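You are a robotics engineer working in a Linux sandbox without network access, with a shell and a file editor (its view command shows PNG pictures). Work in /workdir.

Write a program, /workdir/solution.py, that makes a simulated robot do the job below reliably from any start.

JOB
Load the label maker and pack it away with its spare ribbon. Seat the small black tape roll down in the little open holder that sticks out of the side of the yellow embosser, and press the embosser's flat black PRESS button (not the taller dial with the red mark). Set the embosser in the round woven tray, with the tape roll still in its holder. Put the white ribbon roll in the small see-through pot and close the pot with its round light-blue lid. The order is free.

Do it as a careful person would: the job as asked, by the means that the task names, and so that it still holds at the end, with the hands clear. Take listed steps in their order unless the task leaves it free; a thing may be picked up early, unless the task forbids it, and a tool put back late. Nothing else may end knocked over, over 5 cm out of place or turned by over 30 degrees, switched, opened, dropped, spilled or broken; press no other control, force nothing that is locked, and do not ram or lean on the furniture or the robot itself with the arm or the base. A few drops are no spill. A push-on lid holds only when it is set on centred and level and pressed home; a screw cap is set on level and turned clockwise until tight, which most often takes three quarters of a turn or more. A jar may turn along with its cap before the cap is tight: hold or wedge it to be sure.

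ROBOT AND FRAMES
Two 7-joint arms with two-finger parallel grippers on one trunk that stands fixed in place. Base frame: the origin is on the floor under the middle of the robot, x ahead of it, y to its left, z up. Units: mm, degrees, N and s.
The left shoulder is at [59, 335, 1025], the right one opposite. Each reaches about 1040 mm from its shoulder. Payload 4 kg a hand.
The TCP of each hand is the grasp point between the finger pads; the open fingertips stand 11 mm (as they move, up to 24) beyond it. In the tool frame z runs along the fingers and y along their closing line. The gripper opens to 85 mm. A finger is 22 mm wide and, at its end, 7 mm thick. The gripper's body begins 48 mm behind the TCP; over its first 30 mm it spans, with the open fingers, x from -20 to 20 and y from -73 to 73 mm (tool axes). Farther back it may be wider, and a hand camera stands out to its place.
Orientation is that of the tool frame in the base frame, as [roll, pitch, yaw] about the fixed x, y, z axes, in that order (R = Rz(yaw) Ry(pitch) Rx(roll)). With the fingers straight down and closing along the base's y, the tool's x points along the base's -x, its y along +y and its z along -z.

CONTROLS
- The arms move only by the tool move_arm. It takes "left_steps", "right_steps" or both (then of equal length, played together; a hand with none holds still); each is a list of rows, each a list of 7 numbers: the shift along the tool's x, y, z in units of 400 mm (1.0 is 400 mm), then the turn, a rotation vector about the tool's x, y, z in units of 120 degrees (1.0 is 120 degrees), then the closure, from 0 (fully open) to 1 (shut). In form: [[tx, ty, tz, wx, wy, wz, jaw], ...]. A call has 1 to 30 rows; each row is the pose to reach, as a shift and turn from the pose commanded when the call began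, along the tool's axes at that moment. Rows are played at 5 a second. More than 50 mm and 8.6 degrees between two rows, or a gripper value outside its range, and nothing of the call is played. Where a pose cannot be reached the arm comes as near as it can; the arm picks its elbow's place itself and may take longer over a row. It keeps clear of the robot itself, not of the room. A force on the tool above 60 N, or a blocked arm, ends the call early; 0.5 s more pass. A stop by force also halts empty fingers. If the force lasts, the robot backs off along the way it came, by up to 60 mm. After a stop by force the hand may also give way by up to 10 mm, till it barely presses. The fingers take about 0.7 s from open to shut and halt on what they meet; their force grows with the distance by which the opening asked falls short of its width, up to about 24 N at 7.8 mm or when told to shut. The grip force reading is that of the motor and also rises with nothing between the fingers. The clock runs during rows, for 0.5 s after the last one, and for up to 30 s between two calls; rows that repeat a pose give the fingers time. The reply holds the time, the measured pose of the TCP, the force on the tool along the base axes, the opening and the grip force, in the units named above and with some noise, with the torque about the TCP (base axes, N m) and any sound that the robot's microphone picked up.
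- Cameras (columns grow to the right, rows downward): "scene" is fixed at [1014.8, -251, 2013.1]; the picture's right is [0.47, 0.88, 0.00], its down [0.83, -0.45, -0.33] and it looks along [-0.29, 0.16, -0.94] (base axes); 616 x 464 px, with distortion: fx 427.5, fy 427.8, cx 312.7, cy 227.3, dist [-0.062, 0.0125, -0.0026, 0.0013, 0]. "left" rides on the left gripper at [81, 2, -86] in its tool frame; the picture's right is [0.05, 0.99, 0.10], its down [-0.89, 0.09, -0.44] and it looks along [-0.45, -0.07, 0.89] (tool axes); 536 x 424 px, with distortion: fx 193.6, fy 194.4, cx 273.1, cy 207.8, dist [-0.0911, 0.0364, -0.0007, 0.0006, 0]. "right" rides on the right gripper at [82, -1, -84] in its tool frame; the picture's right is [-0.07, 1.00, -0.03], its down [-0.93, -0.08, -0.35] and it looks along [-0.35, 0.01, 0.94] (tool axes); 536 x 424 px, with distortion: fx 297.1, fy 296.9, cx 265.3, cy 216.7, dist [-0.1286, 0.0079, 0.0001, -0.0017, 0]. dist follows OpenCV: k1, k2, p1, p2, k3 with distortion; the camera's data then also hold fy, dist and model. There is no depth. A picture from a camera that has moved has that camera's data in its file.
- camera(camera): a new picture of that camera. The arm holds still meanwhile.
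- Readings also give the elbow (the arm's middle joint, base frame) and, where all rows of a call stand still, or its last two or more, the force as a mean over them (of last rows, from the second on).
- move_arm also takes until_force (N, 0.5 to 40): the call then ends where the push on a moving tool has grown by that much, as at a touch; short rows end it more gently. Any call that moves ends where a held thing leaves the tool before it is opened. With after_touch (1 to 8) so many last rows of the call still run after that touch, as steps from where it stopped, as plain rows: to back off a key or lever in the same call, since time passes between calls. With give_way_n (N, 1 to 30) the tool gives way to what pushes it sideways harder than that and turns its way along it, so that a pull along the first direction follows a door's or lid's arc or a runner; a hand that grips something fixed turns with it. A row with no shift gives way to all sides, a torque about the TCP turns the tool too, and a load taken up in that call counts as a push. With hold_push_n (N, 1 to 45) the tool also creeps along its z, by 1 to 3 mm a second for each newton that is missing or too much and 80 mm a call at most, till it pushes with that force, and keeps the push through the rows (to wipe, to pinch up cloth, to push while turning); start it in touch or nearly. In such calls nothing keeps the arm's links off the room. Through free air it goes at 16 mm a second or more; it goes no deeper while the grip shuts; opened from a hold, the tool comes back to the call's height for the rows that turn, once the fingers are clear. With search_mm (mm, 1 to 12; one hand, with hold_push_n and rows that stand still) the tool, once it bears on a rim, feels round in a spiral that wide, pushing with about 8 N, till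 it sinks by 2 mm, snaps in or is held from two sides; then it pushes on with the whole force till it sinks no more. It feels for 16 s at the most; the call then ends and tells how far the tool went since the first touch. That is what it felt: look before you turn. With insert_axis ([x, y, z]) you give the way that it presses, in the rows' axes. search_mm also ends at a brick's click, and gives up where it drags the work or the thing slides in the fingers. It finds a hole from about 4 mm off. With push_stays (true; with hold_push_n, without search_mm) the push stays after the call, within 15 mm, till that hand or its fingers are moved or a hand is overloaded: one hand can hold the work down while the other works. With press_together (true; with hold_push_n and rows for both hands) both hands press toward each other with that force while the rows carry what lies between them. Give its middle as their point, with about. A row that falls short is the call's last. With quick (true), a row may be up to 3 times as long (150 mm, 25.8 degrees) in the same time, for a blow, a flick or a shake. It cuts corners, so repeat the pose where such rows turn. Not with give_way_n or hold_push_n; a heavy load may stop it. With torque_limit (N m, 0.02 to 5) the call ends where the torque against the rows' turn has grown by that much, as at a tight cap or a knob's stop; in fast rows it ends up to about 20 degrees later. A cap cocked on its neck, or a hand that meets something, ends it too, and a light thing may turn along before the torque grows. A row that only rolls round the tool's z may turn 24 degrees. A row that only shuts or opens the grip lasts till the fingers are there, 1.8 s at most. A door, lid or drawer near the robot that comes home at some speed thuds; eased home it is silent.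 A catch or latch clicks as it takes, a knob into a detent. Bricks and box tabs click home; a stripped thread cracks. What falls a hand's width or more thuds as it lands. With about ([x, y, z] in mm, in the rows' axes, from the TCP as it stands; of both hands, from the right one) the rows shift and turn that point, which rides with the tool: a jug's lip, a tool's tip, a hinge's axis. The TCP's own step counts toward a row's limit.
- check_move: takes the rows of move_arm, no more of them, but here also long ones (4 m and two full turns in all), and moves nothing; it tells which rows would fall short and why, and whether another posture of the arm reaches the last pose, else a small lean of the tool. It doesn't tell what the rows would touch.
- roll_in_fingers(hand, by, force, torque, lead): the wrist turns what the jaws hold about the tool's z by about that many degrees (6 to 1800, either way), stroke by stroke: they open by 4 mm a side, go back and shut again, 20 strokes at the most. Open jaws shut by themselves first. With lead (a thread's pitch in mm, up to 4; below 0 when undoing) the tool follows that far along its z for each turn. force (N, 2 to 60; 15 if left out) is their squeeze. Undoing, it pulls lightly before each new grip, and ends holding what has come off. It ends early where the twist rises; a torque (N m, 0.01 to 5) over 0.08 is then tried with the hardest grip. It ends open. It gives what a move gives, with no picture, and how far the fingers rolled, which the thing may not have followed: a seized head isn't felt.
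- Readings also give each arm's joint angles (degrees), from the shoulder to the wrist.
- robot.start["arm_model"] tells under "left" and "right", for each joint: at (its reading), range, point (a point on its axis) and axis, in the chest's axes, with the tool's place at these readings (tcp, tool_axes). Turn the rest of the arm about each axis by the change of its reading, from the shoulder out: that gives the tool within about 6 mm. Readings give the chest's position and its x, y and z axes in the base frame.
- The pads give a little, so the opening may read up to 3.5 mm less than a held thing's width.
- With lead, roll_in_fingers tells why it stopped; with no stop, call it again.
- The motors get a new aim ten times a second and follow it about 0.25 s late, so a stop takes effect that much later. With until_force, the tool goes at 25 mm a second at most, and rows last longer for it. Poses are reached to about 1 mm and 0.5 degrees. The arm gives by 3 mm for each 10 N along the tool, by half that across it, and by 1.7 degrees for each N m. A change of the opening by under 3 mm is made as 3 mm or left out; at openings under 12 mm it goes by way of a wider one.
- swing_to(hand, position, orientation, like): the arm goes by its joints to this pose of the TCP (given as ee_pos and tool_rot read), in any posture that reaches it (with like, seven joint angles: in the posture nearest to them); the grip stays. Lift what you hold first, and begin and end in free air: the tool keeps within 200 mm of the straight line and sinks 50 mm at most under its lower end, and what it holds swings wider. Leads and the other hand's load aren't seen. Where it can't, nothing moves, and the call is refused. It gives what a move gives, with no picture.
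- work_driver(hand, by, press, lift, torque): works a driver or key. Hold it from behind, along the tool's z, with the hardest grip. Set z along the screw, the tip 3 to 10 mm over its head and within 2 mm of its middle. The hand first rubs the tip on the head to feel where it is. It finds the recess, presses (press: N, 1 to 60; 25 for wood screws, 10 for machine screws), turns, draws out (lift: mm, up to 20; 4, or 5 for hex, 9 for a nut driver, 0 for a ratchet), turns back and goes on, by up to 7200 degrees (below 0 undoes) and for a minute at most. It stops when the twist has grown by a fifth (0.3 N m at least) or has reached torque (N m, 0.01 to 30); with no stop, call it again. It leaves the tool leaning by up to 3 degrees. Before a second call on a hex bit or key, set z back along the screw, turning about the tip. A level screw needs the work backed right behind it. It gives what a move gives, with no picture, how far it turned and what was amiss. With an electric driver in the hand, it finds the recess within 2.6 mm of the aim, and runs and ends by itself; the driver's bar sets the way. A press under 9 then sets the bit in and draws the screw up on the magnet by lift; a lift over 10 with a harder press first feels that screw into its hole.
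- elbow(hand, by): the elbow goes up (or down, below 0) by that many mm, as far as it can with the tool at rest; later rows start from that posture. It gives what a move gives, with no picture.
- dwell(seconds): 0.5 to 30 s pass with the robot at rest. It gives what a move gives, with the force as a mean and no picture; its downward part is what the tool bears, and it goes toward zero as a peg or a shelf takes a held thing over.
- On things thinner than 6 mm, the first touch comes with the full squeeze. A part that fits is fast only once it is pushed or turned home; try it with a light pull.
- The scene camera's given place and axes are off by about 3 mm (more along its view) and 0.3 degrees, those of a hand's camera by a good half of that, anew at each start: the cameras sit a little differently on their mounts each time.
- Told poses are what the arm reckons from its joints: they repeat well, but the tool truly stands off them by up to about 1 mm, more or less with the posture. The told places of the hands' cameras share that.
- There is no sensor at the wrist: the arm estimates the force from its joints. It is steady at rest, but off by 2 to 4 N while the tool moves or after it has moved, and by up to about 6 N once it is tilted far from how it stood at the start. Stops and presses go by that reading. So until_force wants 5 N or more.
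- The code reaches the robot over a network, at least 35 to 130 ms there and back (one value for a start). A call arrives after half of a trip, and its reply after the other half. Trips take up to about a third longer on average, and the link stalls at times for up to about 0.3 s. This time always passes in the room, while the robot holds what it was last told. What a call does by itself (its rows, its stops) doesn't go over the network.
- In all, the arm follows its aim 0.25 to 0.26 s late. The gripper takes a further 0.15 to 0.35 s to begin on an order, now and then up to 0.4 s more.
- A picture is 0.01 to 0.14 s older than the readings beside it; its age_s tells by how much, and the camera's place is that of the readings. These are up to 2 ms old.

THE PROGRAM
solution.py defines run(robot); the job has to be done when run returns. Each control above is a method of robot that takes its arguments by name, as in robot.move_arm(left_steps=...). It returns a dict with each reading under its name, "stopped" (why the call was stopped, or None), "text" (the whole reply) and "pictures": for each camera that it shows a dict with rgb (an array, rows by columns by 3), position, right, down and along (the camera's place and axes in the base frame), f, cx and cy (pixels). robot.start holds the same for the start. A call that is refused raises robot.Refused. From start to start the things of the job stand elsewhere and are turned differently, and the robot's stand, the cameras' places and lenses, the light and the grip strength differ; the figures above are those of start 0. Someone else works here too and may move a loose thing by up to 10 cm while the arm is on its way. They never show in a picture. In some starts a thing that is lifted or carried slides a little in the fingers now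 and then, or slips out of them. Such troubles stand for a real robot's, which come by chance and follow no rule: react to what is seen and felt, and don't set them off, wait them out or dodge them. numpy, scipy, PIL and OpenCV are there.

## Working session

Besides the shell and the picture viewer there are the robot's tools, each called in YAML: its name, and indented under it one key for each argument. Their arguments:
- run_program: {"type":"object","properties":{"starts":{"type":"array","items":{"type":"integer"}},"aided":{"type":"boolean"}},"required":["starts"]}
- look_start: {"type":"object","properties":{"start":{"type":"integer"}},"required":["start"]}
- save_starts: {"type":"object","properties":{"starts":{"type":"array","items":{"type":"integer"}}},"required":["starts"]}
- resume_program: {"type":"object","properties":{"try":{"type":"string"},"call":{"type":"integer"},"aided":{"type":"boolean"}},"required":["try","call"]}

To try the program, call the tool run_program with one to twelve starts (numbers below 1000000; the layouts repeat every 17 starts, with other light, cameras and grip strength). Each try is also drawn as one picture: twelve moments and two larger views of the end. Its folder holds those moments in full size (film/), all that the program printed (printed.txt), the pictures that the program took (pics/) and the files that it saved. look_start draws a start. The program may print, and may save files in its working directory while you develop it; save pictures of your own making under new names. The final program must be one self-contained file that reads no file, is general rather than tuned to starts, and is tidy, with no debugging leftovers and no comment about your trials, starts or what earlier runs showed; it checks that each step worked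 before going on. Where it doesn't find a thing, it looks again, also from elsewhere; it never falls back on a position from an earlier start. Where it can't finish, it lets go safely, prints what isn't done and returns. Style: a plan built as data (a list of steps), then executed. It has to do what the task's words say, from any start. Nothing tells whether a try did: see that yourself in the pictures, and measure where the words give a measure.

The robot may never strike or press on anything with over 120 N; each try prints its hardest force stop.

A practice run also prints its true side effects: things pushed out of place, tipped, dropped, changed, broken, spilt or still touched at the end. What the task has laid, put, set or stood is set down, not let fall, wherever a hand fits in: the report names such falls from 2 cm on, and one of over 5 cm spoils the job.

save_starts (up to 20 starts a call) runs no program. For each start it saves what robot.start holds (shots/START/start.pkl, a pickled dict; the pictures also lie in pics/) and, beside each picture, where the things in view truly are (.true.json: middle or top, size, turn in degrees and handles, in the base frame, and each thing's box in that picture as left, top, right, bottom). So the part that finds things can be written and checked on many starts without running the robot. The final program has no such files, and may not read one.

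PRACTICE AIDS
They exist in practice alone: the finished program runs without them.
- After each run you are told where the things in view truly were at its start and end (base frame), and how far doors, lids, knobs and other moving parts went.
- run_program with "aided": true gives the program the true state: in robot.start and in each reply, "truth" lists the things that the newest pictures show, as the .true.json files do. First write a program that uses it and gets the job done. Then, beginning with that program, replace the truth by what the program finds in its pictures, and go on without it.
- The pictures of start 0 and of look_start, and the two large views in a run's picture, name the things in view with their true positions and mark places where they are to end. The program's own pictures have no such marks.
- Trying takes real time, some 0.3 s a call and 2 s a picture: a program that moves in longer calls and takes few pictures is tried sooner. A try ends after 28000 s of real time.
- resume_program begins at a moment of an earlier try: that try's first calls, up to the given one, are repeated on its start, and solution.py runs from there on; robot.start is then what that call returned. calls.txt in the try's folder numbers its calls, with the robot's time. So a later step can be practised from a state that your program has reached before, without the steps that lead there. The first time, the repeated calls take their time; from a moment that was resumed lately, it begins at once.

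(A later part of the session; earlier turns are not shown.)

```bash
cd /workdir && cat > dev/base.py <<'E'
import numpy as np, cv2, pickle, json
from scipy.spatial.transform import Rotation as Rot

def down(yaw=0.0, tilt=0.0):
    """fingers down; yaw 0: closing along base y, camera on the robot's side"""
    return Rot.from_euler('z', yaw, degrees=True).as_matrix() @ np.diag([-1., 1, -1]) @ Rot.from_euler('y', tilt, degrees=True).as_matrix()

class Rig:
    def __init__(s, robot):
        s.r = robot; s.last = robot.start
        s.jaw = {h: 1 - min(85, robot.start[h + '_finger_gap']) / 85 for h in ('left', 'right')}
        s.n = 0
    def pose(s, h):
        return np.array(s.last[h + '_ee_pos'], float), Rot.from_euler('xyz', s.last[h + '_tool_rot'], degrees=True).as_matrix()
    def go(s, goals, step=45, turn=8, hold=0, **kw):
        while True:
            n = 1; info = {}
            for h, (p, R, gap) in goals.items():
                p0, R0 = s.pose(h)
                p = p0 if p is None else np.array(p, float); R = R0 if R is None else R
                d = R0.T @ (p - p0); w = Rot.from_matrix(R0.T @ R).as_rotvec(degrees=True)
                n = max(n, int(np.ceil(np.linalg.norm(d) / step)), int(np.ceil(np.linalg.norm(w) / turn)))
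                if gap is not None: s.jaw[h] = float(np.clip(1 - gap / 85, 0, 1))
                info[h] = d, w
            fr = [min(1, (i + 1) / n) for i in range(min(30, n + hold))]
            a = {h + '_steps': [[*map(float, d * f / 400), *map(float, w * f / 120), s.jaw[h]] for f in fr] for h, (d, w) in info.items()}
            s.last = s.r.move_arm(**a, **kw)
            if n <= 30 or s.last['stopped']: return s.last
    def mv(s, h, p=None, R=None, gap=None, tag='', **kw):
        r = s.go({h: (p, R, gap)}, **kw); s.show(h, tag); return r
    def show(s, h, tag=''):
        r = s.last
        print(tag, h, 't', r['time_s'], r[h + '_ee_pos'], r[h + '_tool_rot'], 'F', r[h + '_wrist_force'], 'M', r[h + '_moment'], 'gap', r[h + '_finger_gap'], r[h + '_gripper_force'], 'stop', r['stopped'], {k: v for k, v in r.items() if 'sound' in k})
    def cam(s, c, tag=''):
        r = s.r.camera(camera=c)
        pickle.dump({'r': r, 'last': {k: v for k, v in s.last.items() if k != 'pictures'}}, open(f'cam{s.n:02d}_{c}_{tag}.pkl', 'wb')); s.n += 1
        return r
def things(r):
    t = r['truth']
    if isinstance(t, dict): t = t.get('things', t)
    return {x['name']: x for x in t}
E
cat dev/base.py > solution.py; cat >> solution.py <<'E'
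def run(robot):
    g = Rig(robot)
    print(robot.start['truth'])
    T = things(robot.start)
    e = np.array(T['tape embosser']['centre']); z0 = T['tape embosser']['foot_top_z'][0]
    bay = np.array(T['tape embosser tape bay']['top'])
    yaw = T['tape embosser']['yaw']
    r = g.mv('right', [e[0], e[1], z0 + 200], down(0))
    print(r['text'], r.keys(), r['pictures'].keys())
    r = g.cam('right'); print(r['text'], r.keys())
    g.mv('right', [e[0]+50, e[1], z0 + 130], down(0)); g.cam('right')
    g.mv('right', [bay[0], bay[1], z0 + 100], down(yaw+180)); g.cam('right')
    g.mv('right', [bay[0]-5, bay[1]-20, z0 + 75], down(yaw+180)); g.cam('right')
    g.mv('right', [bay[0]-60, bay[1]-30, z0 + 90], down(yaw+90)); g.cam('right')
    g.cam('scene')
    for n in ['embossing tape roll', 'ribbon roll']:
        c = T[n]['centre']
        g.mv('right', [c[0], c[1], z0 + 120], down(0))
        g.mv('right', [c[0]+20, c[1], z0 + 45], down(0)); g.cam('right')
        g.mv('right', [c[0], c[1], z0 + 120], down(0))
    g.mv('right', [500, -300, z0 + 200], down(0))
    for n in ['lid', 'weaning pot']:
        c = T[n]['centre']
        g.mv('left', [c[0], c[1], z0 + 150], down(0))
        g.mv('left', [c[0]+20, c[1], z0 + 70], down(0)); g.cam('left')
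        g.mv('left', [c[0]-50, c[1], z0 + 70], down(0)); g.cam('left')
        g.mv('left', [c[0], c[1], z0 + 150], down(0))
E
```

```text
(no output)
```

run_program:
  starts: [0]
  aided: true

```text
start 0: the program ran to its end; ended at 34 s after 32 calls; force stops 0; side effects: none; picture: runs/002_start0/film.png
truly, at the start (base frame, mm): embossing tape roll middle [639.0, -203.0, 910.0], turned 17.0 degrees; tape embosser tape bay top [825.0, -166.0, 913.0], turned -105.0 degrees; tape embosser press button middle [866.0, -108.0, 953.0], slid to -0.0 (shut 0.0, open 3.0); tape embosser middle [817.0, -118.0, 927.0], turned -105.0 degrees; seagrass tray middle [725.0, -442.0, 928.0], turned -8.0 degrees; ribbon roll middle [641.0, -70.0, 914.0], turned 81.0 degrees; weaning pot middle [815.0, 263.0, 928.0], turned 95.0 degrees; lid middle [689.0, 242.0, 909.0], turned -123.0 degrees; stain brush middle [722.0, 342.0, 921.0], turned 13.0 degrees; tape embosser size wheel middle [788.0, -88.0, 960.0], turned to 0.0 degrees (shut 0.0, open 180.0)
truly, at the end (base frame, mm): embossing tape roll middle [609.0, -262.0, 910.0], turned 17.0 degrees; tape embosser tape bay top [825.0, -166.0, 913.0], turned -105.0 degrees; tape embosser press button middle [866.0, -108.0, 953.0], slid to -0.0 (shut 0.0, open 3.0); tape embosser middle [817.0, -118.0, 927.0], turned -105.0 degrees; seagrass tray middle [725.0, -442.0, 928.0], turned -8.0 degrees; ribbon roll middle [641.0, -70.0, 914.0], turned 81.0 degrees; weaning pot middle [815.0, 263.0, 928.0], turned 95.0 degrees; lid middle [689.0, 242.0, 909.0], turned -123.0 degrees; stain brush middle [722.0, 342.0, 921.0], turned 13.0 degrees; worn sock middle [895.0, 322.0, 907.0], its own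 corners [[865.0, 407.0, 907.0], [853.0, 247.0, 907.0], [921.0, 238.0, 907.0], [934.0, 398.0, 907.0]], 100% lying open; worn sock middle [886.0, 133.0, 907.0], its own corners [[850.0, 215.0, 907.0], [851.0, 54.0, 908.0], [919.0, 51.0, 907.0], [918.0, 211.0, 908.0]], 100% lying open; stained shirt middle [738.0, 490.0, 917.0], turned -92.0 degrees; wooden laundry paddle middle [956.0, 137.0, 908.0], turned -88.0 degrees; worn sock middle [904.0, 512.0, 907.0], its own corners [[882.0, 599.0, 907.0], [855.0, 441.0, 907.0], [922.0, 425.0, 907.0], [949.0, 584.0, 907.0]], 100% lying open; tape embosser size wheel middle [788.0, -88.0, 960.0], turned to 0.0 degrees (shut 0.0, open 180.0); washing soda tub middle [1070.0, 145.0, 947.0], turned -58.0 degrees
truly, parts that move: tape embosser press button slides from 0 (shut) to 3 (open) mm: -0 at the start, -0 to -0 on the way, -0 at the end; tape embosser size wheel turns from 0 (shut) to 180 (open) degrees: 0 at the start, 0 to 0 on the way, 0 at the end; sorting island darks bin turns from 0 (shut) to 38 (open) degrees: -0 at the start, -0 to -0 on the way, -0 at the end; sorting island colours bin turns from 0 (shut) to 38 (open) degrees: -0 at the start, -0 to -0 on the way, -0 at the end
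 'truth', 'pictures']) dict_keys([])
taken dict_keys(['stopped', 'text', 'taken', 'truth', 'pictures'])
 right t 3.3 [645.1, -152.9, 1119.3] [-180.0, 0.0, 180.0] F [-1.6, -0.7, -1.6] M [0.03, -0.15, 0.03] gap 85.1 0.0 stop None {}
 right t 5.0 [653.2, -153.7, 1112.9] [-179.8, 0.6, -176.4] F [-0.1, -0.5, 0.6] M [0.1, -0.02, 0.03] gap 85.1 0.0 stop None {}
 right t 6.1 [659.7, -155.4, 1107.0] [179.9, 0.8, -173.1] F [-1.6, 1.1, -0.5] M [-0.31, -0.16, 0.02] gap 85.1 0.0 stop None {}
 right t 7.0 [666.7, -158.6, 1098.5] [179.9, 0.8, -175.0] F [-1.4, -1.1, -0.8] M [0.08, -0.13, 0.0] gap 85.1 0.1 stop None {}
 right t 9.0 [639.1, -203.3, 1024.1] [179.9, 0.1, -179.7] F [-0.3, 0.9, 0.7] M [-0.23, 0.05, -0.08] gap 85.1 0.1 stop None {}
 right t 10.1 [659.1, -203.0, 949.4] [-180.0, -0.1, 179.8] F [-1.4, -0.3, -1.7] M [0.02, -0.06, -0.08] gap 85.1 0.0 stop None {}
 right t 11.3 [639.5, -202.8, 1023.4] [-180.0, 0.0, 179.8] F [-0.7, -0.1, -3.0] M [0.04, -0.1, -0.01] gap 85.1 0.0 stop None {}
 right t 12.5 [640.4, -70.2, 1023.6] [-179.7, -0.2, -179.8] F [-0.4, -0.8, -0.6] M [0.07, 0.04, -0.11] gap 85.1 0.1 stop None {}
 right t 13.9 [660.7, -69.8, 948.9] [-180.0, 0.2, -179.8] F [-0.8, -1.0, -2.2] M [-0.01, 0.06, 0.02] gap 85.1 0.1 stop None {}
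 right t 15.1 [641.1, -69.8, 1024.8] [179.7, -0.1, 179.8] F [0.6, 0.8, -2.1] M [-0.2, 0.08, 0.09] gap 85.1 0.1 stop None {}
 right t 17.3 [499.8, -300.3, 1104.0] [-180.0, 0.0, 179.7] F [0.2, 0.3, -2.1] M [-0.14, 0.2, -0.03] gap 85.1 0.1 stop None {}
 left t 19.4 [688.9, 242.6, 1054.8] [180.0, -0.1, -180.0] F [0.3, 0.3, -0.1] M [-0.06, 0.14, -0.1] gap 85.1 0.0 stop None {}
 left t 20.4 [708.8, 242.0, 973.8] [179.9, 0.0, -180.0] F [-0.2, 1.2, -0.2] M [-0.1, 0.04, -0.19] gap 85.1 0.1 stop None {}
 left t 22.4 [640.6, 240.9, 973.7] [180.0, 0.1, -180.0] F [0.9, 0.5, -1.9] M [-0.01, 0.12, 0.12] gap 85.1 0.0 stop None {}
 left t 24.0 [688.3, 241.1, 1053.3] [180.0, -0.1, -180.0] F [-0.4, 0.0, -1.5] M [-0.03, 0.01, -0.07] gap 85.1 0.0 stop None {}
 left t 26.0 [705.7, 245.8, 1053.9] [180.0, 0.0, -180.0] F [-0.2, 0.8, -1.2] M [-0.01, 0.13, -0.14] gap 85.1 0.0 stop None {}
 left t 26.9 [708.4, 246.7, 1051.7] [180.0, 0.1, -180.0] F [-0.1, 0.8, -2.2] M [-0.12, 0.21, -0.07] gap 85.1 0.0 stop None {}
 left t 32.9 [725.3, 251.2, 1024.7] [-180.0, 0.6, 180.0] F [0.2, 0.5, -0.7] M [-0.03, 0.04, -0.01] gap 85.1 0.1 stop None {}
 left t 33.8 [725.1, 252.2, 1024.9] [-179.7, 0.5, 180.0] F [0.0, 0.7, -0.8] M [-0.05, 0.04, -0.11] gap 85.1 0.0 stop None {}
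```

```bash
cd /workdir && ls runs runs/002_start0 runs/002_start0/pics; cut -c1-900 runs/002_start0/printed.txt | head -32; head -20 runs/002_start0/calls.txt | cut -c1-300
```

```text
runs:
002_start0

runs/002_start0:
calls.txt
cam00_right_.pkl
cam01_right_.pkl
cam02_right_.pkl
cam03_right_.pkl
cam04_right_.pkl
cam05_scene_.pkl
cam06_right_.pkl
cam07_right_.pkl
cam08_left_.pkl
cam09_left_.pkl
cam10_left_.pkl
cam11_left_.pkl
film
film.png
pics
printed.txt
solution.py

runs/002_start0/pics:
000_left.json
000_left.png
000_right.json
000_right.png
000_scene.json
000_scene.png
002_right.json
002_right.png
004_right.json
004_right.png
006_right.json
006_right.png
009_right.json
009_right.png
011_right.json
011_right.png
012_scene.json
012_scene.png
015_right.json
015_right.png
020_right.json
020_right.png
026_left.json
026_left.png
028_left.json
028_left.png
033_left.json
033_left.png
036_left.json
036_left.png
[{'name': 'embossing tape roll', 'centre': [639.0, -203.0, 910.0], 'size': [32.0, 32.0, 12.0], 'yaw': 17.0, 'tilt': 0, 'foot_top_z': [904.0, 916.0]}, {'name': 'tape embosser tape bay', 'top': [825.0, -166.0, 913.0], 'size': [36.0, 36.0], 'yaw': -105.0}, {'name': 'tape embosser press button', 'centre': [866.0, -108.0, 953.0], 'handles': [[866.0, -108.0, 956.0]], 'moves': 'slides', 'axis': [0.0, 0.0, -1.0], 'now': -0.0, 'shut_open': [0.0, 3.0]}, {'name': 'tape embosser', 'centre': [817.0, -118.0, 927.0], 'size': [133.0, 160.0, 45.0], 'yaw': -105.0, 'tilt': 0, 'foot_top_z': [904.0, 949.0]}, {'name': 'seagrass tray', 'centre': [725.0, -442.0, 928.0], 'size': [306.0, 306.0, 48.0], 'yaw': -8.0, 'tilt': 0, 'foot_top_z': [904.0, 952.0]}, {'name': 'ribbon roll', 'centre': [641.0, -70.0, 914.0], 'size': [35.0, 35.0, 20.0], 'yaw': 81.0, 'tilt': 0, 'foot_top_z': [904.0, 924.0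]}, {'name': 'weaning po
 right t 2.3 [643.7, -153.2, 1120.9] [179.9, 0.0, 180.0] F [-0.2, -0.2, -1.5] M [0.0, -0.03, -0.01] gap 85.1 0.1 stop None {}
time_s: 2.3
left_ee_pos: [423.2, 179.9, 1142.5]
left_tool_rot: [180.0, 0.0, -180.0]
left_wrist_force: [1.1, -0.4, -0.8]
left_moment: [0.05, 0.19, -0.11]
left_finger_gap: 85.1
left_gripper_force: 0.1
left_joint angles: [-11.3, 15.7, -46.7, 75.5, 11.4, 93.6, 146.4]
left_elbow: [165.9, 359.0, 1431.0]
right_ee_pos: [643.7, -153.2, 1120.9]
right_tool_rot: [179.9, 0.0, 180.0]
right_wrist_force: [-0.2, -0.2, -1.5]
right_moment: [0.0, -0.03, -0.01]
right_finger_gap: 85.1
right_gripper_force: 0.1
right_joint angles: [14.2, 53.5, -33.2, 9.6, 29.9, 118.3, 159.9]
right_elbow: [387.0, -254.1, 1278.1]
right hand out of reach, approached as far as the arm can: row 6 (row 6: joint 6 at its end (1 is at the shoulder); short by 13.0 mm and 0.0 degrees)
right joints allow a turn about the tool's z of: [330.0, -10.0]
chest position: [0.0, 0.1, 1024.9]
chest axes: [[1.0, 0.0, 0.0], [0.0, 1.0, 0.0], [0.0, 0.0, 1.0]] dict_keys(['stopped', 'text', 'time_s', 'left_ee_pos', 'left_tool_rot', 'left_wrist_force', 'left_moment', 'left_finger_gap', 'left_gripper_force', 'left_joint angles', 'left_elbow', 'right_ee_pos', 'right_tool_rot', 'right_wrist_force', 'right_moment', 'right_finger_gap', 'right_gripper_force', 'right_joint angles', 'right_elbow', 'right hand out of reach, approached as far as the arm can', "right joints allow a turn about the tool's z of", 'chest position', 'chest axes', 'truth', 'pictures']) dict_keys([])
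taken dict_keys(['stopped', 'text', 'taken', 'truth', 'pictures'])
 right t 3.3 [645.1, -152.9, 1119.3] [-180.0, 0.0, 180.0] F [-1.6, -0.7, -1.6] M [0.03, -0.15, 0.03] gap 85.1 0.0 stop None {}
 right t 5.0 [653.2, -153.7, 1112.9] [-179.8, 0.6, -176.4] F [-0.1, -0.5, 0.6] M [0.1, -0.02, 0.03] gap 85.1 0.0 stop None {}
 right t 6.1 [659.7, -155.4, 1107.0] [179.9, 0.8, -173.1] F [-1.6, 1.1, -0.5] M [-0.31, -0.16, 0.02] gap 85.1 0.0 stop None {}
 right t 7.0 [666.7, -158.6, 1098.5] [179.9, 0.8, -175.0] F [-1.4, -1.1, -0.8] M [0.08, -0.13, 0.0] gap 85.1 0.1 stop None {}
 right t 9.0 [639.1, -203.3, 1024.1] [179.9, 0.1, -179.7] F [-0.3, 0.9, 0.7] M [-0.23, 0.05, -0.08] gap 85.1 0.1 stop None {}
 right t 10.1 [659.1, -203.0, 949.4] [-180.0, -0.1, 179.8] F [-1.4, -0.3, -1.7] M [0.02, -0.06, -0.08] gap 85.1 0.0 stop None {}
 right t 11.3 [639.5, -202.8, 1023.4] [-180.0, 0.0, 179.8] F [-0.7, -0.1, -3.0] M [0.04, -0.1, -0.01] gap 85.1 0.0 stop None {}
 right t 12.5 [640.4, -70.2, 1023.6] [-179.7, -0.2, -179.8] F [-0.4, -0.8, -0.6] M [0.07, 0.04, -0.11] gap 85.1 0.1 stop None {}
1 2.3 s move_arm
2 2.4 s camera
3 3.3 s move_arm
4 3.5 s camera
5 5.0 s move_arm
6 5.1 s camera
7 6.1 s move_arm
8 6.2 s camera
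9 7.0 s move_arm
10 7.2 s camera
11 7.4 s camera
12 9.0 s move_arm
13 10.1 s move_arm
14 10.2 s camera
15 11.3 s move_arm
16 12.5 s move_arm
17 13.9 s move_arm
18 14.1 s camera
19 15.1 s move_arm
20 17.3 s move_arm
```

View /workdir/runs/002_start0/film.png

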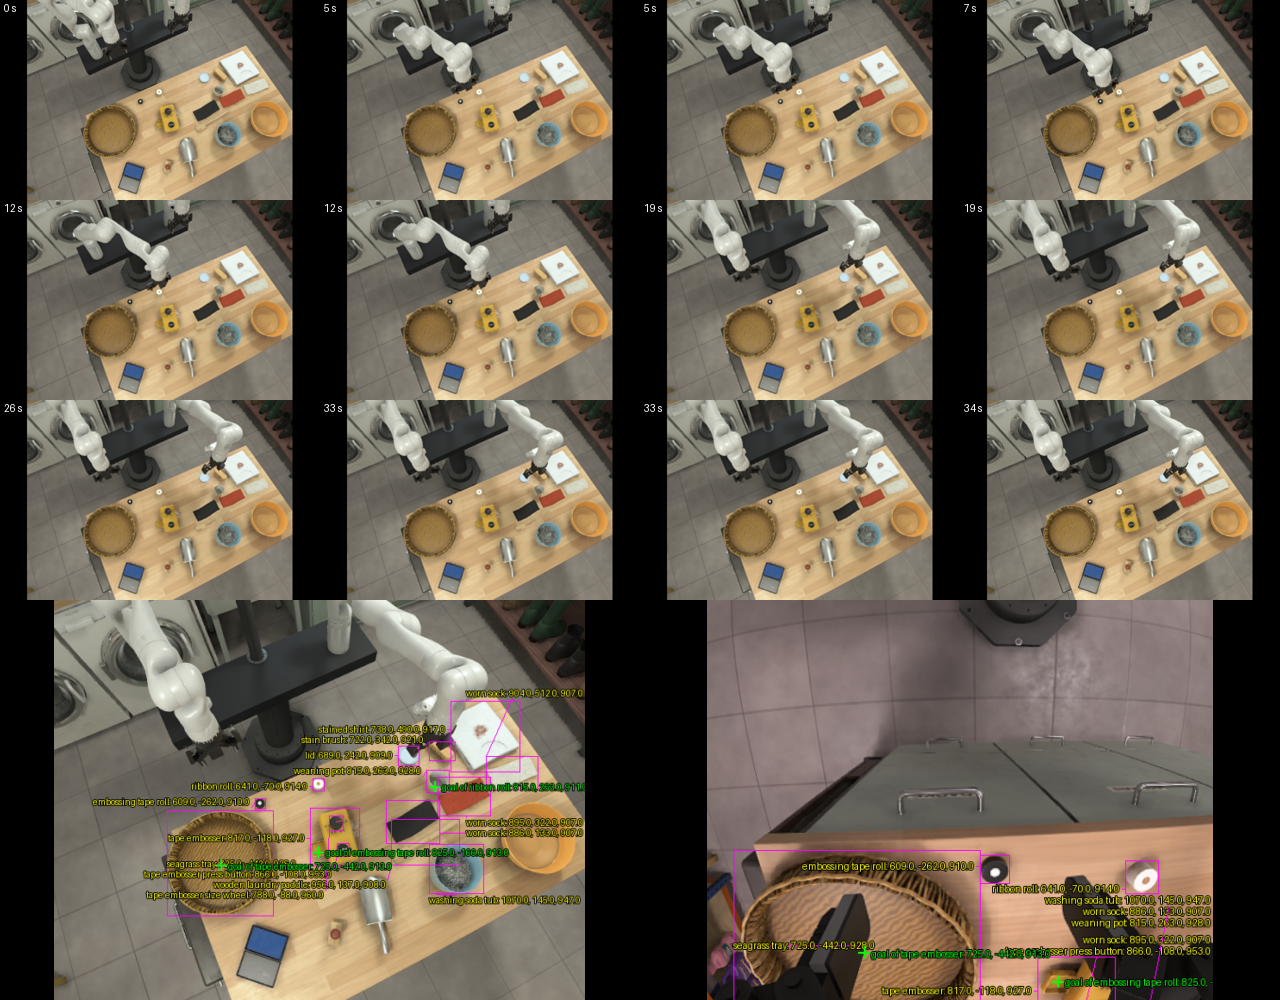

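```bash
cd /workdir && python3 -c "
import pickle
for s in range(20):
    d=pickle.load(open(f'shots/{s}/start.pkl','rb'))
    print(s,d['left_tool_rot'],d['left_joint angles'],d['right_tool_rot'],d['right_joint angles'],d['chest position'])
import numpy as np
from scipy.spatial.transform import Rotation as Rot
for s in range(20):
    d=pickle.load(open(f'shots/{s}/start.pkl','rb'))
    o=[]
    for h in ('left','right'):
        R=Rot.from_euler('xyz',d[h+'_tool_rot'],degrees=True).as_matrix();p=d['pictures'][h]
        o+= [np.round(R.T@(p['position']-d[h+'_ee_pos'])),np.round(R.T@p['along'],2)]
    print(s,*o)
"
cat dev/base.py > solution.py; cat >> solution.py <<'E'
def lean(h, p, t):
    sh = np.array([59, 335 if h == 'left' else -335])
    az = np.degrees(np.arctan2(p[1]-sh[1], p[0]-sh[0]))
    return down(az + 180, t)
def run(robot):
    g = Rig(robot)
    T = things(robot.start)
    e = np.array(T['tape embosser']['centre']); z0 = T['tape embosser']['foot_top_z'][0]
    bay = np.array(T['tape embosser tape bay']['top'])
    yaw = T['tape embosser']['yaw']
    g.go({h: (None, down(-90), None) for h in ('left', 'right')})
    g.go({h: (None, down(-180, 20), None) for h in ('left', 'right')})
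    print(g.pose('right'))
    def at(h, p, t, cam=True):
        r = g.mv(h, p, lean(h, p, t)); print(r[h+'_joint angles'], [v for k, v in r.items() if 'reach' in k])
        if cam: g.cam(h)
    at('right', [e[0], e[1], z0+150], 45)
    at('right', [e[0], e[1], z0+90], 35)
    at('right', [bay[0], bay[1], z0+70], 30)
    at('right', [bay[0]-10, bay[1]-60, z0+50], 25)
    g.mv('right', [bay[0]-10, bay[1]-60, z0+50], down(180+60, 30)); g.cam('right')
    g.mv('right', [bay[0]-20, bay[1]-100, z0+50], down(180+60, 30)); g.cam('right')
    g.cam('scene')
    at('right', [bay[0]-20, bay[1]-100, z0+120], 35, False)
    for n in ['embossing tape roll', 'ribbon roll']:
        c = T[n]['centre']
        at('right', [c[0], c[1], z0 + 120], 20)
        T.update(things(g.last)); c = T[n]['centre']
        at('right', [c[0], c[1], z0 + 70], 20)
        at('right', [c[0], c[1], z0 + 120], 20, False)
    at('right', [500, -300, z0 + 200], 20, False)
    for n in ['lid', 'weaning pot']:
        c = T[n]['centre']
        at('left', [c[0], c[1], z0 + 130], 30)
        at('left', [c[0]-20, c[1], z0 + 70], 30)
        at('left', [c[0]-110, c[1], z0 + 60], 30)
        at('left', [c[0], c[1], z0 + 130], 30, False)
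E
```

```text
0 [180.0, 0.0, -180.0] [-11.3, 15.6, -46.7, 75.5, 11.4, 93.6, 146.4] [-180.0, 0.0, 180.0] [-21.4, 15.0, -55.8, 78.1, 12.4, 93.3, 147.3] [-0.1, 0.0, 1024.9]
1 [-180.0, 0.0, -180.0] [2.1, 3.9, -13.1, 85.9, 0.9, 90.4, 164.8] [179.9, 0.2, 179.9] [10.6, 5.9, 53.9, 78.7, -5.0, 97.8, -137.6] [0.0, -0.0, 1024.9]
2 [179.9, 0.0, 179.9] [20.9, 7.3, -16.2, 70.6, 2.2, 102.4, 143.5] [180.0, 0.0, 180.0] [29.7, 4.3, -2.8, 73.8, 0.2, 101.9, 147.5] [0.1, -0.0, 1024.7]
3 [-180.0, 0.0, 179.9] [62.6, -8.7, 32.0, 79.0, 4.8, 108.3, 150.6] [179.9, 0.1, 180.0] [34.9, 28.0, -5.9, 52.6, 2.8, 99.5, 140.4] [-0.2, -0.2, 1024.9]
4 [180.0, 0.0, -180.0] [5.0, 12.5, -23.2, 76.4, 4.9, 92.1, 152.5] [-180.0, 0.0, 180.0] [17.5, 2.4, -14.0, 81.2, 0.6, 96.5, 148.5] [-0.2, 0.0, 1024.7]
5 [-180.0, 0.0, 180.0] [-58.2, 19.2, -94.0, 86.1, 19.2, 94.9, 145.7] [180.0, 0.0, -180.0] [40.0, 14.0, -1.6, 72.2, 0.4, 93.7, 138.5] [0.1, -0.1, 1024.8]
6 [-179.8, -0.1, -179.9] [-58.2, 17.7, -95.0, 73.2, 18.2, 107.4, 148.4] [180.0, 0.0, 179.8] [33.9, 8.2, -1.9, 69.6, 0.3, 102.2, 144.2] [0.1, 0.1, 1024.7]
7 [180.0, 0.1, 180.0] [28.2, -2.5, 1.6, 81.4, 0.1, 101.0, 153.4] [179.9, 0.0, -179.9] [9.6, 18.2, -27.2, 69.5, 8.1, 94.0, 145.1] [-0.2, -0.1, 1024.8]
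8 [180.0, -0.1, -179.9] [21.9, 8.1, -16.2, 72.1, 2.3, 100.1, 142.4] [179.9, 0.1, 180.0] [28.6, 0.2, 0.0, 76.0, 0.0, 103.7, 151.4] [0.0, 0.1, 1024.7]
9 [179.9, 0.0, 179.9] [31.2, 4.9, -1.4, 70.1, 0.2, 105.0, 147.6] [180.0, 0.0, -180.0] [30.4, 0.7, 1.1, 78.2, 0.0, 101.0, 150.6] [-0.1, 0.0, 1024.8]
10 [-180.0, 0.0, -180.0] [117.4, -21.5, 74.7, 78.5, 21.6, 106.3, 142.6] [180.0, 0.0, -180.0] [32.6, 9.1, -4.1, 65.7, 0.7, 105.2, 143.5] [-0.2, 0.1, 1024.7]
11 [180.0, 0.0, 180.0] [32.0, 6.1, -2.1, 72.4, 0.2, 101.5, 146.0] [-180.0, 0.0, -180.0] [-33.1, 19.2, -73.1, 81.3, 18.4, 92.8, 141.8] [-0.0, -0.0, 1024.8]
12 [179.9, -0.1, -180.0] [28.8, 7.1, -7.4, 76.4, 1.0, 96.7, 144.0] [-180.0, 0.0, 179.9] [30.3, 6.4, -4.0, 68.9, 0.4, 104.7, 145.8] [-0.0, 0.0, 1024.9]
13 [-180.0, -0.1, -180.0] [111.3, -24.3, 68.9, 87.5, 23.0, 100.8, 140.3] [-180.0, 0.0, -179.9] [-15.2, 23.9, 32.4, 62.3, -12.6, 97.0, -136.1] [0.0, 0.1, 1024.9]
14 [180.0, 0.2, -179.9] [-46.6, 21.2, -89.2, 79.9, 21.6, 99.0, 141.0] [-180.0, 0.0, 180.0] [35.1, 8.7, -1.4, 71.3, 0.2, 100.0, 143.6] [0.0, -0.1, 1024.9]
15 [-179.9, 0.1, -180.0] [23.5, 4.9, -10.4, 74.4, 0.9, 100.7, 146.3] [-180.0, -0.1, 180.0] [16.3, 8.0, -22.6, 80.3, 3.0, 92.4, 141.4] [0.1, -0.1, 1024.9]
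16 [-180.0, 0.1, -179.9] [125.3, -35.0, 79.0, 80.6, 35.5, 104.0, 141.0] [180.0, 0.0, -180.0] [40.8, 11.9, 1.9, 75.2, -0.4, 92.9, 141.0] [-0.2, -0.2, 1024.9]
17 [180.0, 0.0, 180.0] [31.2, 2.7, 0.0, 78.1, 0.0, 99.3, 148.8] [180.0, 0.0, -180.0] [30.9, 2.4, 0.7, 73.0, 0.0, 104.6, 149.8] [0.1, 0.1, 1024.8]
18 [-180.0, 0.0, -180.0] [84.7, -5.1, 52.4, 74.1, 4.3, 109.0, 149.0] [-180.0, 0.0, 179.9] [36.6, 9.7, -1.2, 78.9, 0.2, 91.3, 142.1] [0.1, 0.2, 1024.9]
19 [-179.9, 0.1, -180.0] [31.7, 0.5, 2.4, 79.8, 0.0, 99.7, 150.6] [-179.9, 0.0, -180.0] [-24.3, 12.5, -54.7, 79.5, 10.3, 93.1, 150.9] [0.0, 0.1, 1024.6]
0 [ 81.   2. -85.] [-0.45 -0.06  0.89] [ 83.  -2. -84.] [-0.35  0.01  0.94]
1 [ 84.   4. -86.] [-0.51 -0.04  0.86] [ 83.  -2. -87.] [-0.5  -0.04  0.87]
2 [ 75.  -1. -84.] [-0.45 -0.03  0.89] [ 83.   1. -84.] [-0.47 -0.06  0.88]
3 [ 78.  -1. -80.] [-0.36  0.04  0.93] [ 76.   2. -85.] [-0.4   0.04  0.91]
4 [ 83.   5. -86.] [-0.35  0.05  0.93] [ 76.   1. -85.] [-0.49  0.03  0.87]
5 [ 78.  -5. -87.] [-0.35 -0.01  0.94] [ 82.  -5. -84.] [-0.4   0.02  0.92]
6 [ 75.  -5. -83.] [-0.45 -0.03  0.89] [ 84.  -6. -87.] [-0.45  0.05  0.89]
7 [ 84.   7. -86.] [-0.37 -0.01  0.93] [ 79.  -6. -86.] [-0.48  0.04  0.88]
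8 [ 80.  -3. -80.] [-0.47 -0.05  0.88] [ 85.  -6. -86.] [-0.36 -0.04  0.93]
9 [ 84.   4. -86.] [-0.39 -0.02  0.92] [ 79.  -5. -86.] [-0.5   0.07  0.87]
10 [ 80.   2. -82.] [-0.4  -0.05  0.91] [ 83.  -1. -82.] [-0.48  0.04  0.88]
11 [ 77.   3. -83.] [-0.43  0.05  0.9 ] [ 78.  -6. -85.] [-0.36  0.03  0.93]
12 [ 78.   6. -83.] [-0.46 -0.01  0.89] [ 81.   3. -82.] [-0.4  -0.03  0.91]
13 [ 74.   6. -81.] [-0.46 -0.06  0.89] [ 78.   2. -86.] [-0.48 -0.04  0.88]
14 [ 75.   2. -81.] [-0.48  0.01  0.88] [ 82.  -4. -86.] [-0.49 -0.05  0.87]
15 [ 84.  -2. -86.] [-0.44 -0.    0.9 ] [ 74.  -2. -82.] [-0.4  -0.07  0.91]
16 [ 81.  -1. -82.] [-0.5   0.03  0.87] [ 80.  -0. -84.] [-0.42 -0.05  0.9 ]
17 [ 77.   2. -86.] [-0.42  0.    0.91] [ 82.  -0. -84.] [-0.38 -0.03  0.93]
18 [ 78.  -3. -85.] [-0.37  0.04  0.93] [ 76.   4. -81.] [-0.48 -0.07  0.87]
19 [ 77.   5. -85.] [-0.44 -0.06  0.9 ] [ 85.   5. -86.] [-0.45  0.07  0.89]
```

run_program:
  starts: [0]
  aided: true

```text
start 0: the program ran to its end; ended at 34 s after 41 calls; force stops 0; side effects: none; picture: runs/003_start0/film.png
truly, at the start (base frame, mm): embossing tape roll middle [639.0, -203.0, 910.0], turned 17.0 degrees; tape embosser tape bay top [825.0, -166.0, 913.0], turned -105.0 degrees; tape embosser press button middle [866.0, -108.0, 953.0], slid to -0.0 (shut 0.0, open 3.0); tape embosser middle [817.0, -118.0, 927.0], turned -105.0 degrees; seagrass tray middle [725.0, -442.0, 928.0], turned -8.0 degrees; ribbon roll middle [641.0, -70.0, 914.0], turned 81.0 degrees; weaning pot middle [815.0, 263.0, 928.0], turned 95.0 degrees; lid middle [689.0, 242.0, 909.0], turned -123.0 degrees; stain brush middle [722.0, 342.0, 921.0], turned 13.0 degrees; tape embosser size wheel middle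 [788.0, -88.0, 960.0], turned to 0.0 degrees (shut 0.0, open 180.0)
truly, at the end (base frame, mm): embossing tape roll middle [639.0, -203.0, 910.0], turned 17.0 degrees; tape embosser tape bay top [825.0, -166.0, 913.0], turned -105.0 degrees; tape embosser press button middle [866.0, -108.0, 953.0], slid to -0.0 (shut 0.0, open 3.0); tape embosser middle [817.0, -118.0, 927.0], turned -105.0 degrees; seagrass tray middle [725.0, -442.0, 928.0], turned -8.0 degrees; ribbon roll middle [641.0, -70.0, 914.0], turned 81.0 degrees; weaning pot middle [815.0, 263.0, 928.0], turned 95.0 degrees; lid middle [689.0, 242.0, 909.0], turned -123.0 degrees; tape embosser size wheel middle [788.0, -88.0, 960.0], turned to 1.4 degrees (shut 0.0, open 180.0); stain brush middle [722.0, 342.0, 921.0], turned 13.0 degrees
truly, parts that move: tape embosser press button slides from 0 (shut) to 3 (open) mm: -0 at the start, -0 to -0 on the way, -0 at the end; tape embosser size wheel turns from 0 (shut) to 180 (open) degrees: 0 at the start, 0 to 1.4 on the way, 1.4 at the end
t t 23.7 [641.3, -70.5, 1024.0] [179.9, -19.9, 24.6] F [0.7, -2.1, -0.8] M [0.04, -0.09, 0.13] gap 85.1 0.0 stop None {}
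[17.5, 32.9, -11.6, 69.6, 8.1, 58.3, -4.6] []
 right t 26.5 [499.9, -299.5, 1104.0] [-179.7, -19.8, 4.2] F [1.9, -0.7, -0.3] M [-0.03, 0.27, -0.05] gap 85.1 0.0 stop None {}
[-1.1, 3.6, -4.8, 95.5, -0.2, 61.1, 0.6] []
 left t 27.3 [421.8, 179.2, 1140.2] [179.8, 0.3, 109.4] F [0.8, -0.4, -0.9] M [0.14, 0.13, 0.08] gap 85.1 0.0 stop None {}
[-19.5, 49.7, -114.2, 76.1, 51.8, 117.0, 175.4] ['row 1 (row 1: joint 6, 7 at its end (1 is at the shoulder); short by 18.0 mm and 7.0 degrees)']
 left t 28.2 [423.0, 178.6, 1138.9] [179.4, -0.1, 108.9] F [0.1, 0.4, -1.1] M [-0.07, 0.02, 0.01] gap 85.1 0.1 stop None {}
[-19.1, 49.7, -113.9, 76.2, 52.2, 117.2, 175.8] ['row 1 (row 1: joint 6, 7 at its end (1 is at the shoulder); short by 18.0 mm and 7.0 degrees)']
 left t 29.2 [422.6, 178.9, 1137.5] [179.1, 0.3, 108.4] F [-0.5, 0.5, -1.0] M [-0.01, -0.15, 0.05] gap 85.1 0.1 stop None {}
[-19.2, 50.4, -115.1, 77.0, 52.9, 117.3, 175.4] ['row 1 (row 1: joint 6, 7 at its end (1 is at the shoulder); short by 14.0 mm and 7.0 degrees)']
 left t 30.2 [422.5, 178.8, 1136.6] [179.1, 0.3, 108.4] F [-0.1, 0.4, -1.0] M [-0.03, -0.08, 0.0] gap 85.1 0.1 stop None {}
[-19.2, 50.4, -115.1, 77.2, 52.9, 117.2, 175.4] ['row 1 (row 1: joint 6, 7 at its end (1 is at the shoulder); short by 19.0 mm and 8.0 degrees)']
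 left t 31.0 [423.1, 179.8, 1135.7] [179.1, 0.3, 107.9] F [-0.1, 0.0, -0.5] M [0.02, 0.02, -0.01] gap 85.1 0.0 stop None {}
[-19.3, 50.7, -115.2, 77.4, 53.0, 117.2, 175.8] ['row 1 (row 1: joint 6, 7 at its end (1 is at the shoulder); short by 27.0 mm and 8.0 degrees)']
 left t 32.0 [423.9, 179.1, 1134.6] [179.1, 0.3, 107.9] F [0.0, 0.2, -0.4] M [0.07, 0.11, -0.05] gap 85.1 0.0 stop None {}
[-19.2, 50.8, -115.1, 77.4, 53.1, 117.1, 175.9] ['row 1 (row 1: joint 6, 7 at its end (1 is at the shoulder); short by 27.0 mm and 8.0 degrees)']
 left t 33.1 [423.5, 179.2, 1133.6] [178.4, 0.3, 107.4] F [-0.2, -0.1, -0.6] M [0.07, 0.06, -0.08] gap 85.1 0.0 stop None {}
[-18.9, 51.3, -116.1, 78.1, 54.1, 117.5, 175.3] ['row 1 (row 1: joint 6, 7 at its end (1 is at the shoulder); short by 22.0 mm and 7.0 degrees)']
 left t 34.0 [424.2, 179.1, 1132.3] [178.4, 0.3, 107.4] F [-0.4, 0.0, -0.8] M [-0.02, 0.08, -0.04] gap 85.1 0.1 stop None {}
[-18.9, 51.4, -116.0, 78.3, 54.2, 117.4, 175.3] ['row 1 (row 1: joint 6, 7 at its end (1 is at the shoulder); short by 27.0 mm and 7.0 degrees)']
```

```bash
cd /workdir && cut -c1-220 runs/003_start0/printed.txt | head -16; cat > dev/grid.py <<'E'
import sys,cv2,numpy as np,os
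def grid(ims,cols,out):
    h=max(i.shape[0] for i in ims);w=max(i.shape[1] for i in ims)
    rows=(len(ims)+cols-1)//cols
    G=np.zeros((rows*h,cols*w,3),np.uint8)
    for k,i in enumerate(ims): G[k//cols*h:k//cols*h+i.shape[0],k%cols*w:k%cols*w+i.shape[1]]=i
    cv2.imwrite(out,G)
if __name__=='__main__':
    cols=int(sys.argv[1]);sc=float(sys.argv[2]);ims=[]
    for f in sys.argv[3:]:
        i=cv2.resize(cv2.imread(f),None,fx=sc,fy=sc,interpolation=cv2.INTER_CUBIC if sc>1 else cv2.INTER_AREA)
        cv2.putText(i,os.path.basename(f)[:-4],(3,15),0,.5,(0,255,0),1);ims.append(i)
    grid(ims,cols,'/workdir/dev/g.png')
E
python3 dev/grid.py 3 1.1 $(ls runs/003_start0/pics/*right.png | sed -n '2,7p')
```

```text
(array([ 413.7, -200.6, 1142. ]), array([[-0.12877971,  0.99142457,  0.02220626],
       [ 0.99154882,  0.12837658,  0.0187186 ],
       [ 0.01570732,  0.02442916, -0.99957816]]))
 right t 6.6 [816.7, -115.3, 1053.2] [-179.6, -44.6, 16.2] F [0.9, -2.6, -2.4] M [0.07, -0.02, 0.18] gap 85.1 0.1 stop None {}
[11.3, 39.4, -8.2, 65.2, 8.3, 31.2, -4.4] []
 right t 7.8 [817.1, -118.2, 994.8] [-180.0, -35.7, 15.9] F [2.1, -0.6, -2.1] M [0.11, 0.05, 0.07] gap 85.1 0.0 stop None {}
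[12.1, 45.9, -7.5, 57.8, 7.9, 41.0, -4.0] []
 right t 9.1 [824.4, -166.8, 973.5] [179.9, -29.5, 12.5] F [1.5, -0.6, 0.1] M [-0.07, 0.18, -0.03] gap 85.1 0.1 stop None {}
[9.2, 49.8, -7.0, 50.4, 6.9, 50.6, -2.8] []
 right t 10.4 [814.9, -226.2, 954.0] [-179.9, -25.1, 7.8] F [0.7, -2.9, -2.1] M [0.43, -0.01, 0.15] gap 85.1 0.0 stop None {}
[5.3, 50.3, -6.1, 50.9, 5.9, 54.0, -2.8] []
 right t 12.6 [815.3, -225.0, 954.6] [179.8, -30.0, 60.3] F [1.7, -1.0, -0.3] M [0.09, 0.3, 0.01] gap 85.1 0.1 stop None {}
 right t 13.6 [804.9, -266.7, 953.0] [179.8, -29.9, 60.1] F [1.4, -1.7, -1.0] M [0.1, 0.34, 0.12] gap 85.1 0.0 stop None {}
 right t 16.0 [805.2, -265.7, 1024.6] [-179.7, -34.6, 5.2] F [0.9, -1.8, -1.0] M [0.14, -0.18, 0.05] gap 85.1 0.0 stop None {}
[1.3, 39.6, -6.6, 63.6, 5.6, 42.5, -2.7] []
 right t 17.6 [638.4, -202.5, 1023.7] [179.9, -20.4, 12.7] F [1.6, -0.6, -1.1] M [0.04, 0.25, 0.02] gap 85.1 0.1 stop None {}
```

View /workdir/dev/g.png

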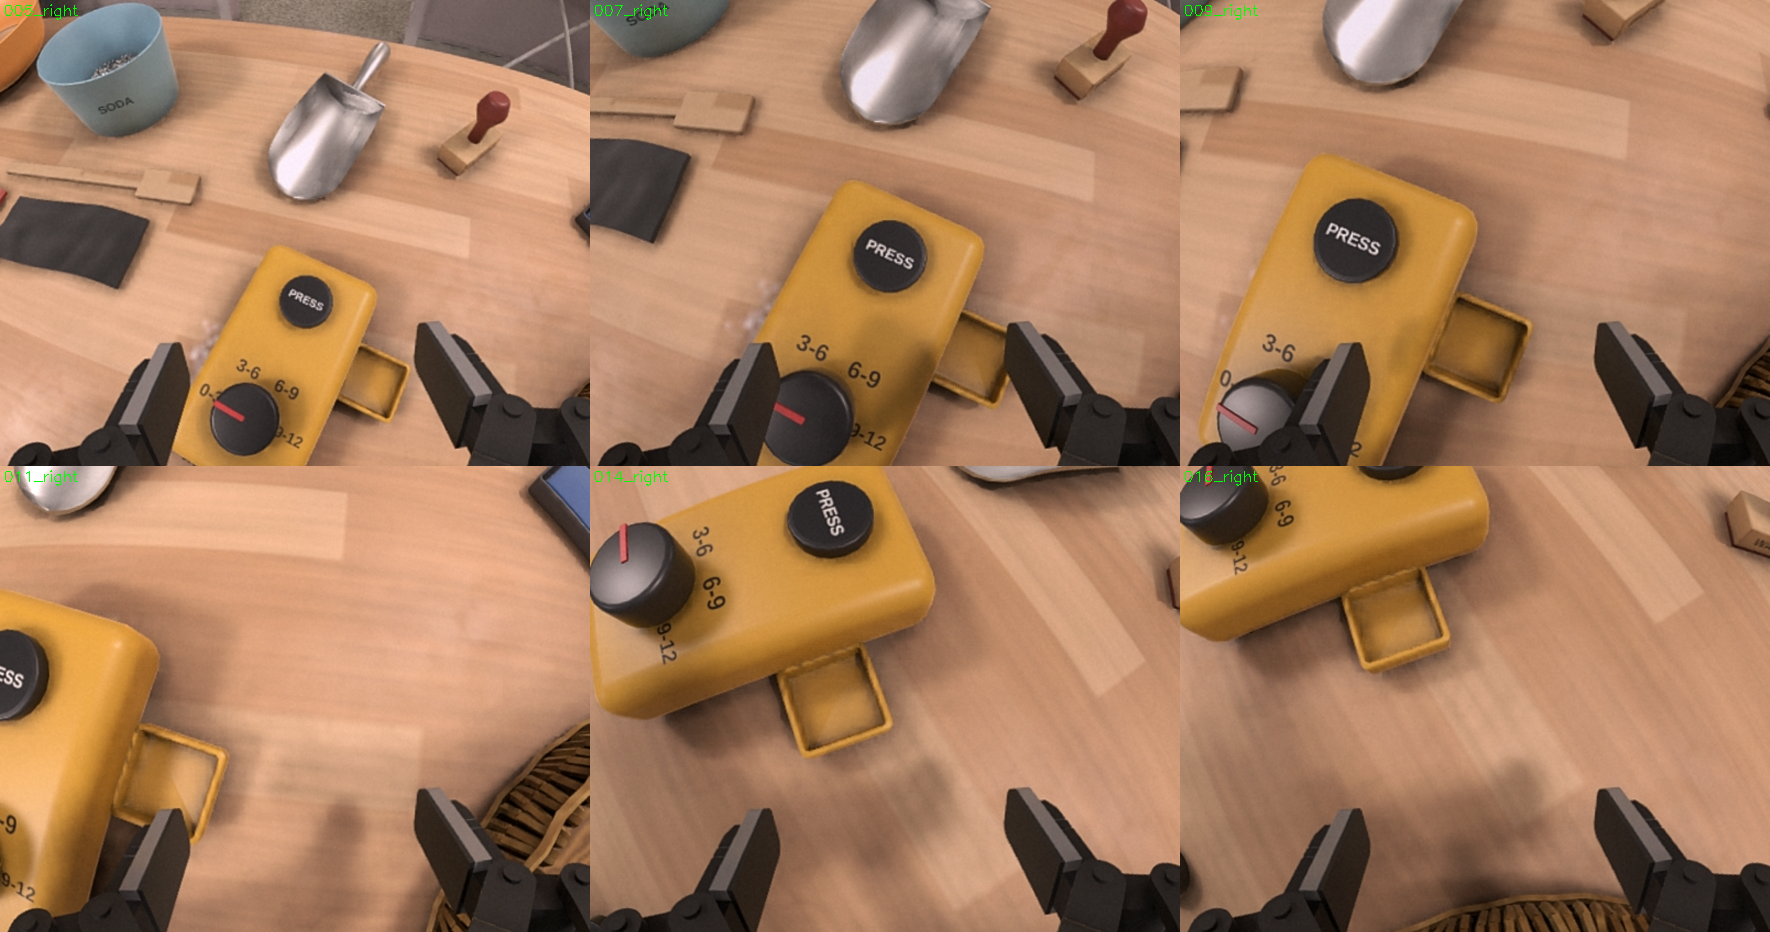

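```bash
cd /workdir && cat > dev/cam.py <<'E'
import numpy as np,cv2,json
def load(f):
    p=json.load(open(f.replace('.png','.json')));p={k:(np.array(v,float) if isinstance(v,list) else v) for k,v in p.items()}
    p['rgb']=np.ascontiguousarray(cv2.imread(f)[:,:,::-1]);return p
def proj(p,X):
    X=np.asarray(X,float);d=X-p['position'];z=d@p['along'];x=d@p['right']/z;y=d@p['down']/z
    k1,k2,p1,p2,k3=p['dist'];r=x*x+y*y;g=1+k1*r+k2*r*r+k3*r**3
    return np.stack([p['cx']+p['f']*(x*g+2*p1*x*y+p2*(r+2*x*x)),p['cy']+p['fy']*(y*g+p1*(r+2*y*y)+2*p2*x*y)],-1)
def ortho(p,c,yaw,z,half,res):
    a=np.arange(-half,half+1e-6,res);u,v=np.meshgrid(a,-a);t=np.radians(yaw)
    X=np.stack([c[0]+u*np.cos(t)-v*np.sin(t),c[1]+u*np.sin(t)+v*np.cos(t),u*0+z],-1);q=proj(p,X).astype(np.float32)
    return cv2.remap(p['rgb'],q[...,0],q[...,1],cv2.INTER_CUBIC)[:,:,::-1].copy()
E
cat > dev/t1.py <<'E'
from cam import *;from grid import grid
ims=[]
for z in (918,922):
  for n in ('009','011','014','016'):
    p=load(f'/workdir/runs/003_start0/pics/{n}_right.png')
    o=ortho(p,(825,-166),-105,z,35,1/6)
    for k in range(-30,31,10):
        for l in range(-30,31,10): cv2.circle(o,((k+35)*6,(l+35)*6),1,(255,0,0),-1)
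    t=np.radians(-105);d=p['position']-[825,-166,z]
    cv2.putText(o,f"{z} cam {d[0]*np.cos(t)+d[1]*np.sin(t):.0f} {-d[0]*np.sin(t)+d[1]*np.cos(t):.0f} {d[2]:.0f}",(3,15),0,.5,(0,255,0),1)
    ims.append(o)
import glob
for f in sorted(glob.glob('/workdir/runs/003_start0/pics/*right.png'))[7:11]:
    ims.append(cv2.imread(f)[:421,60:481])
grid(ims,4,'/workdir/dev/g.png')
E
python3 dev/t1.py
```

```text
(no output)
```

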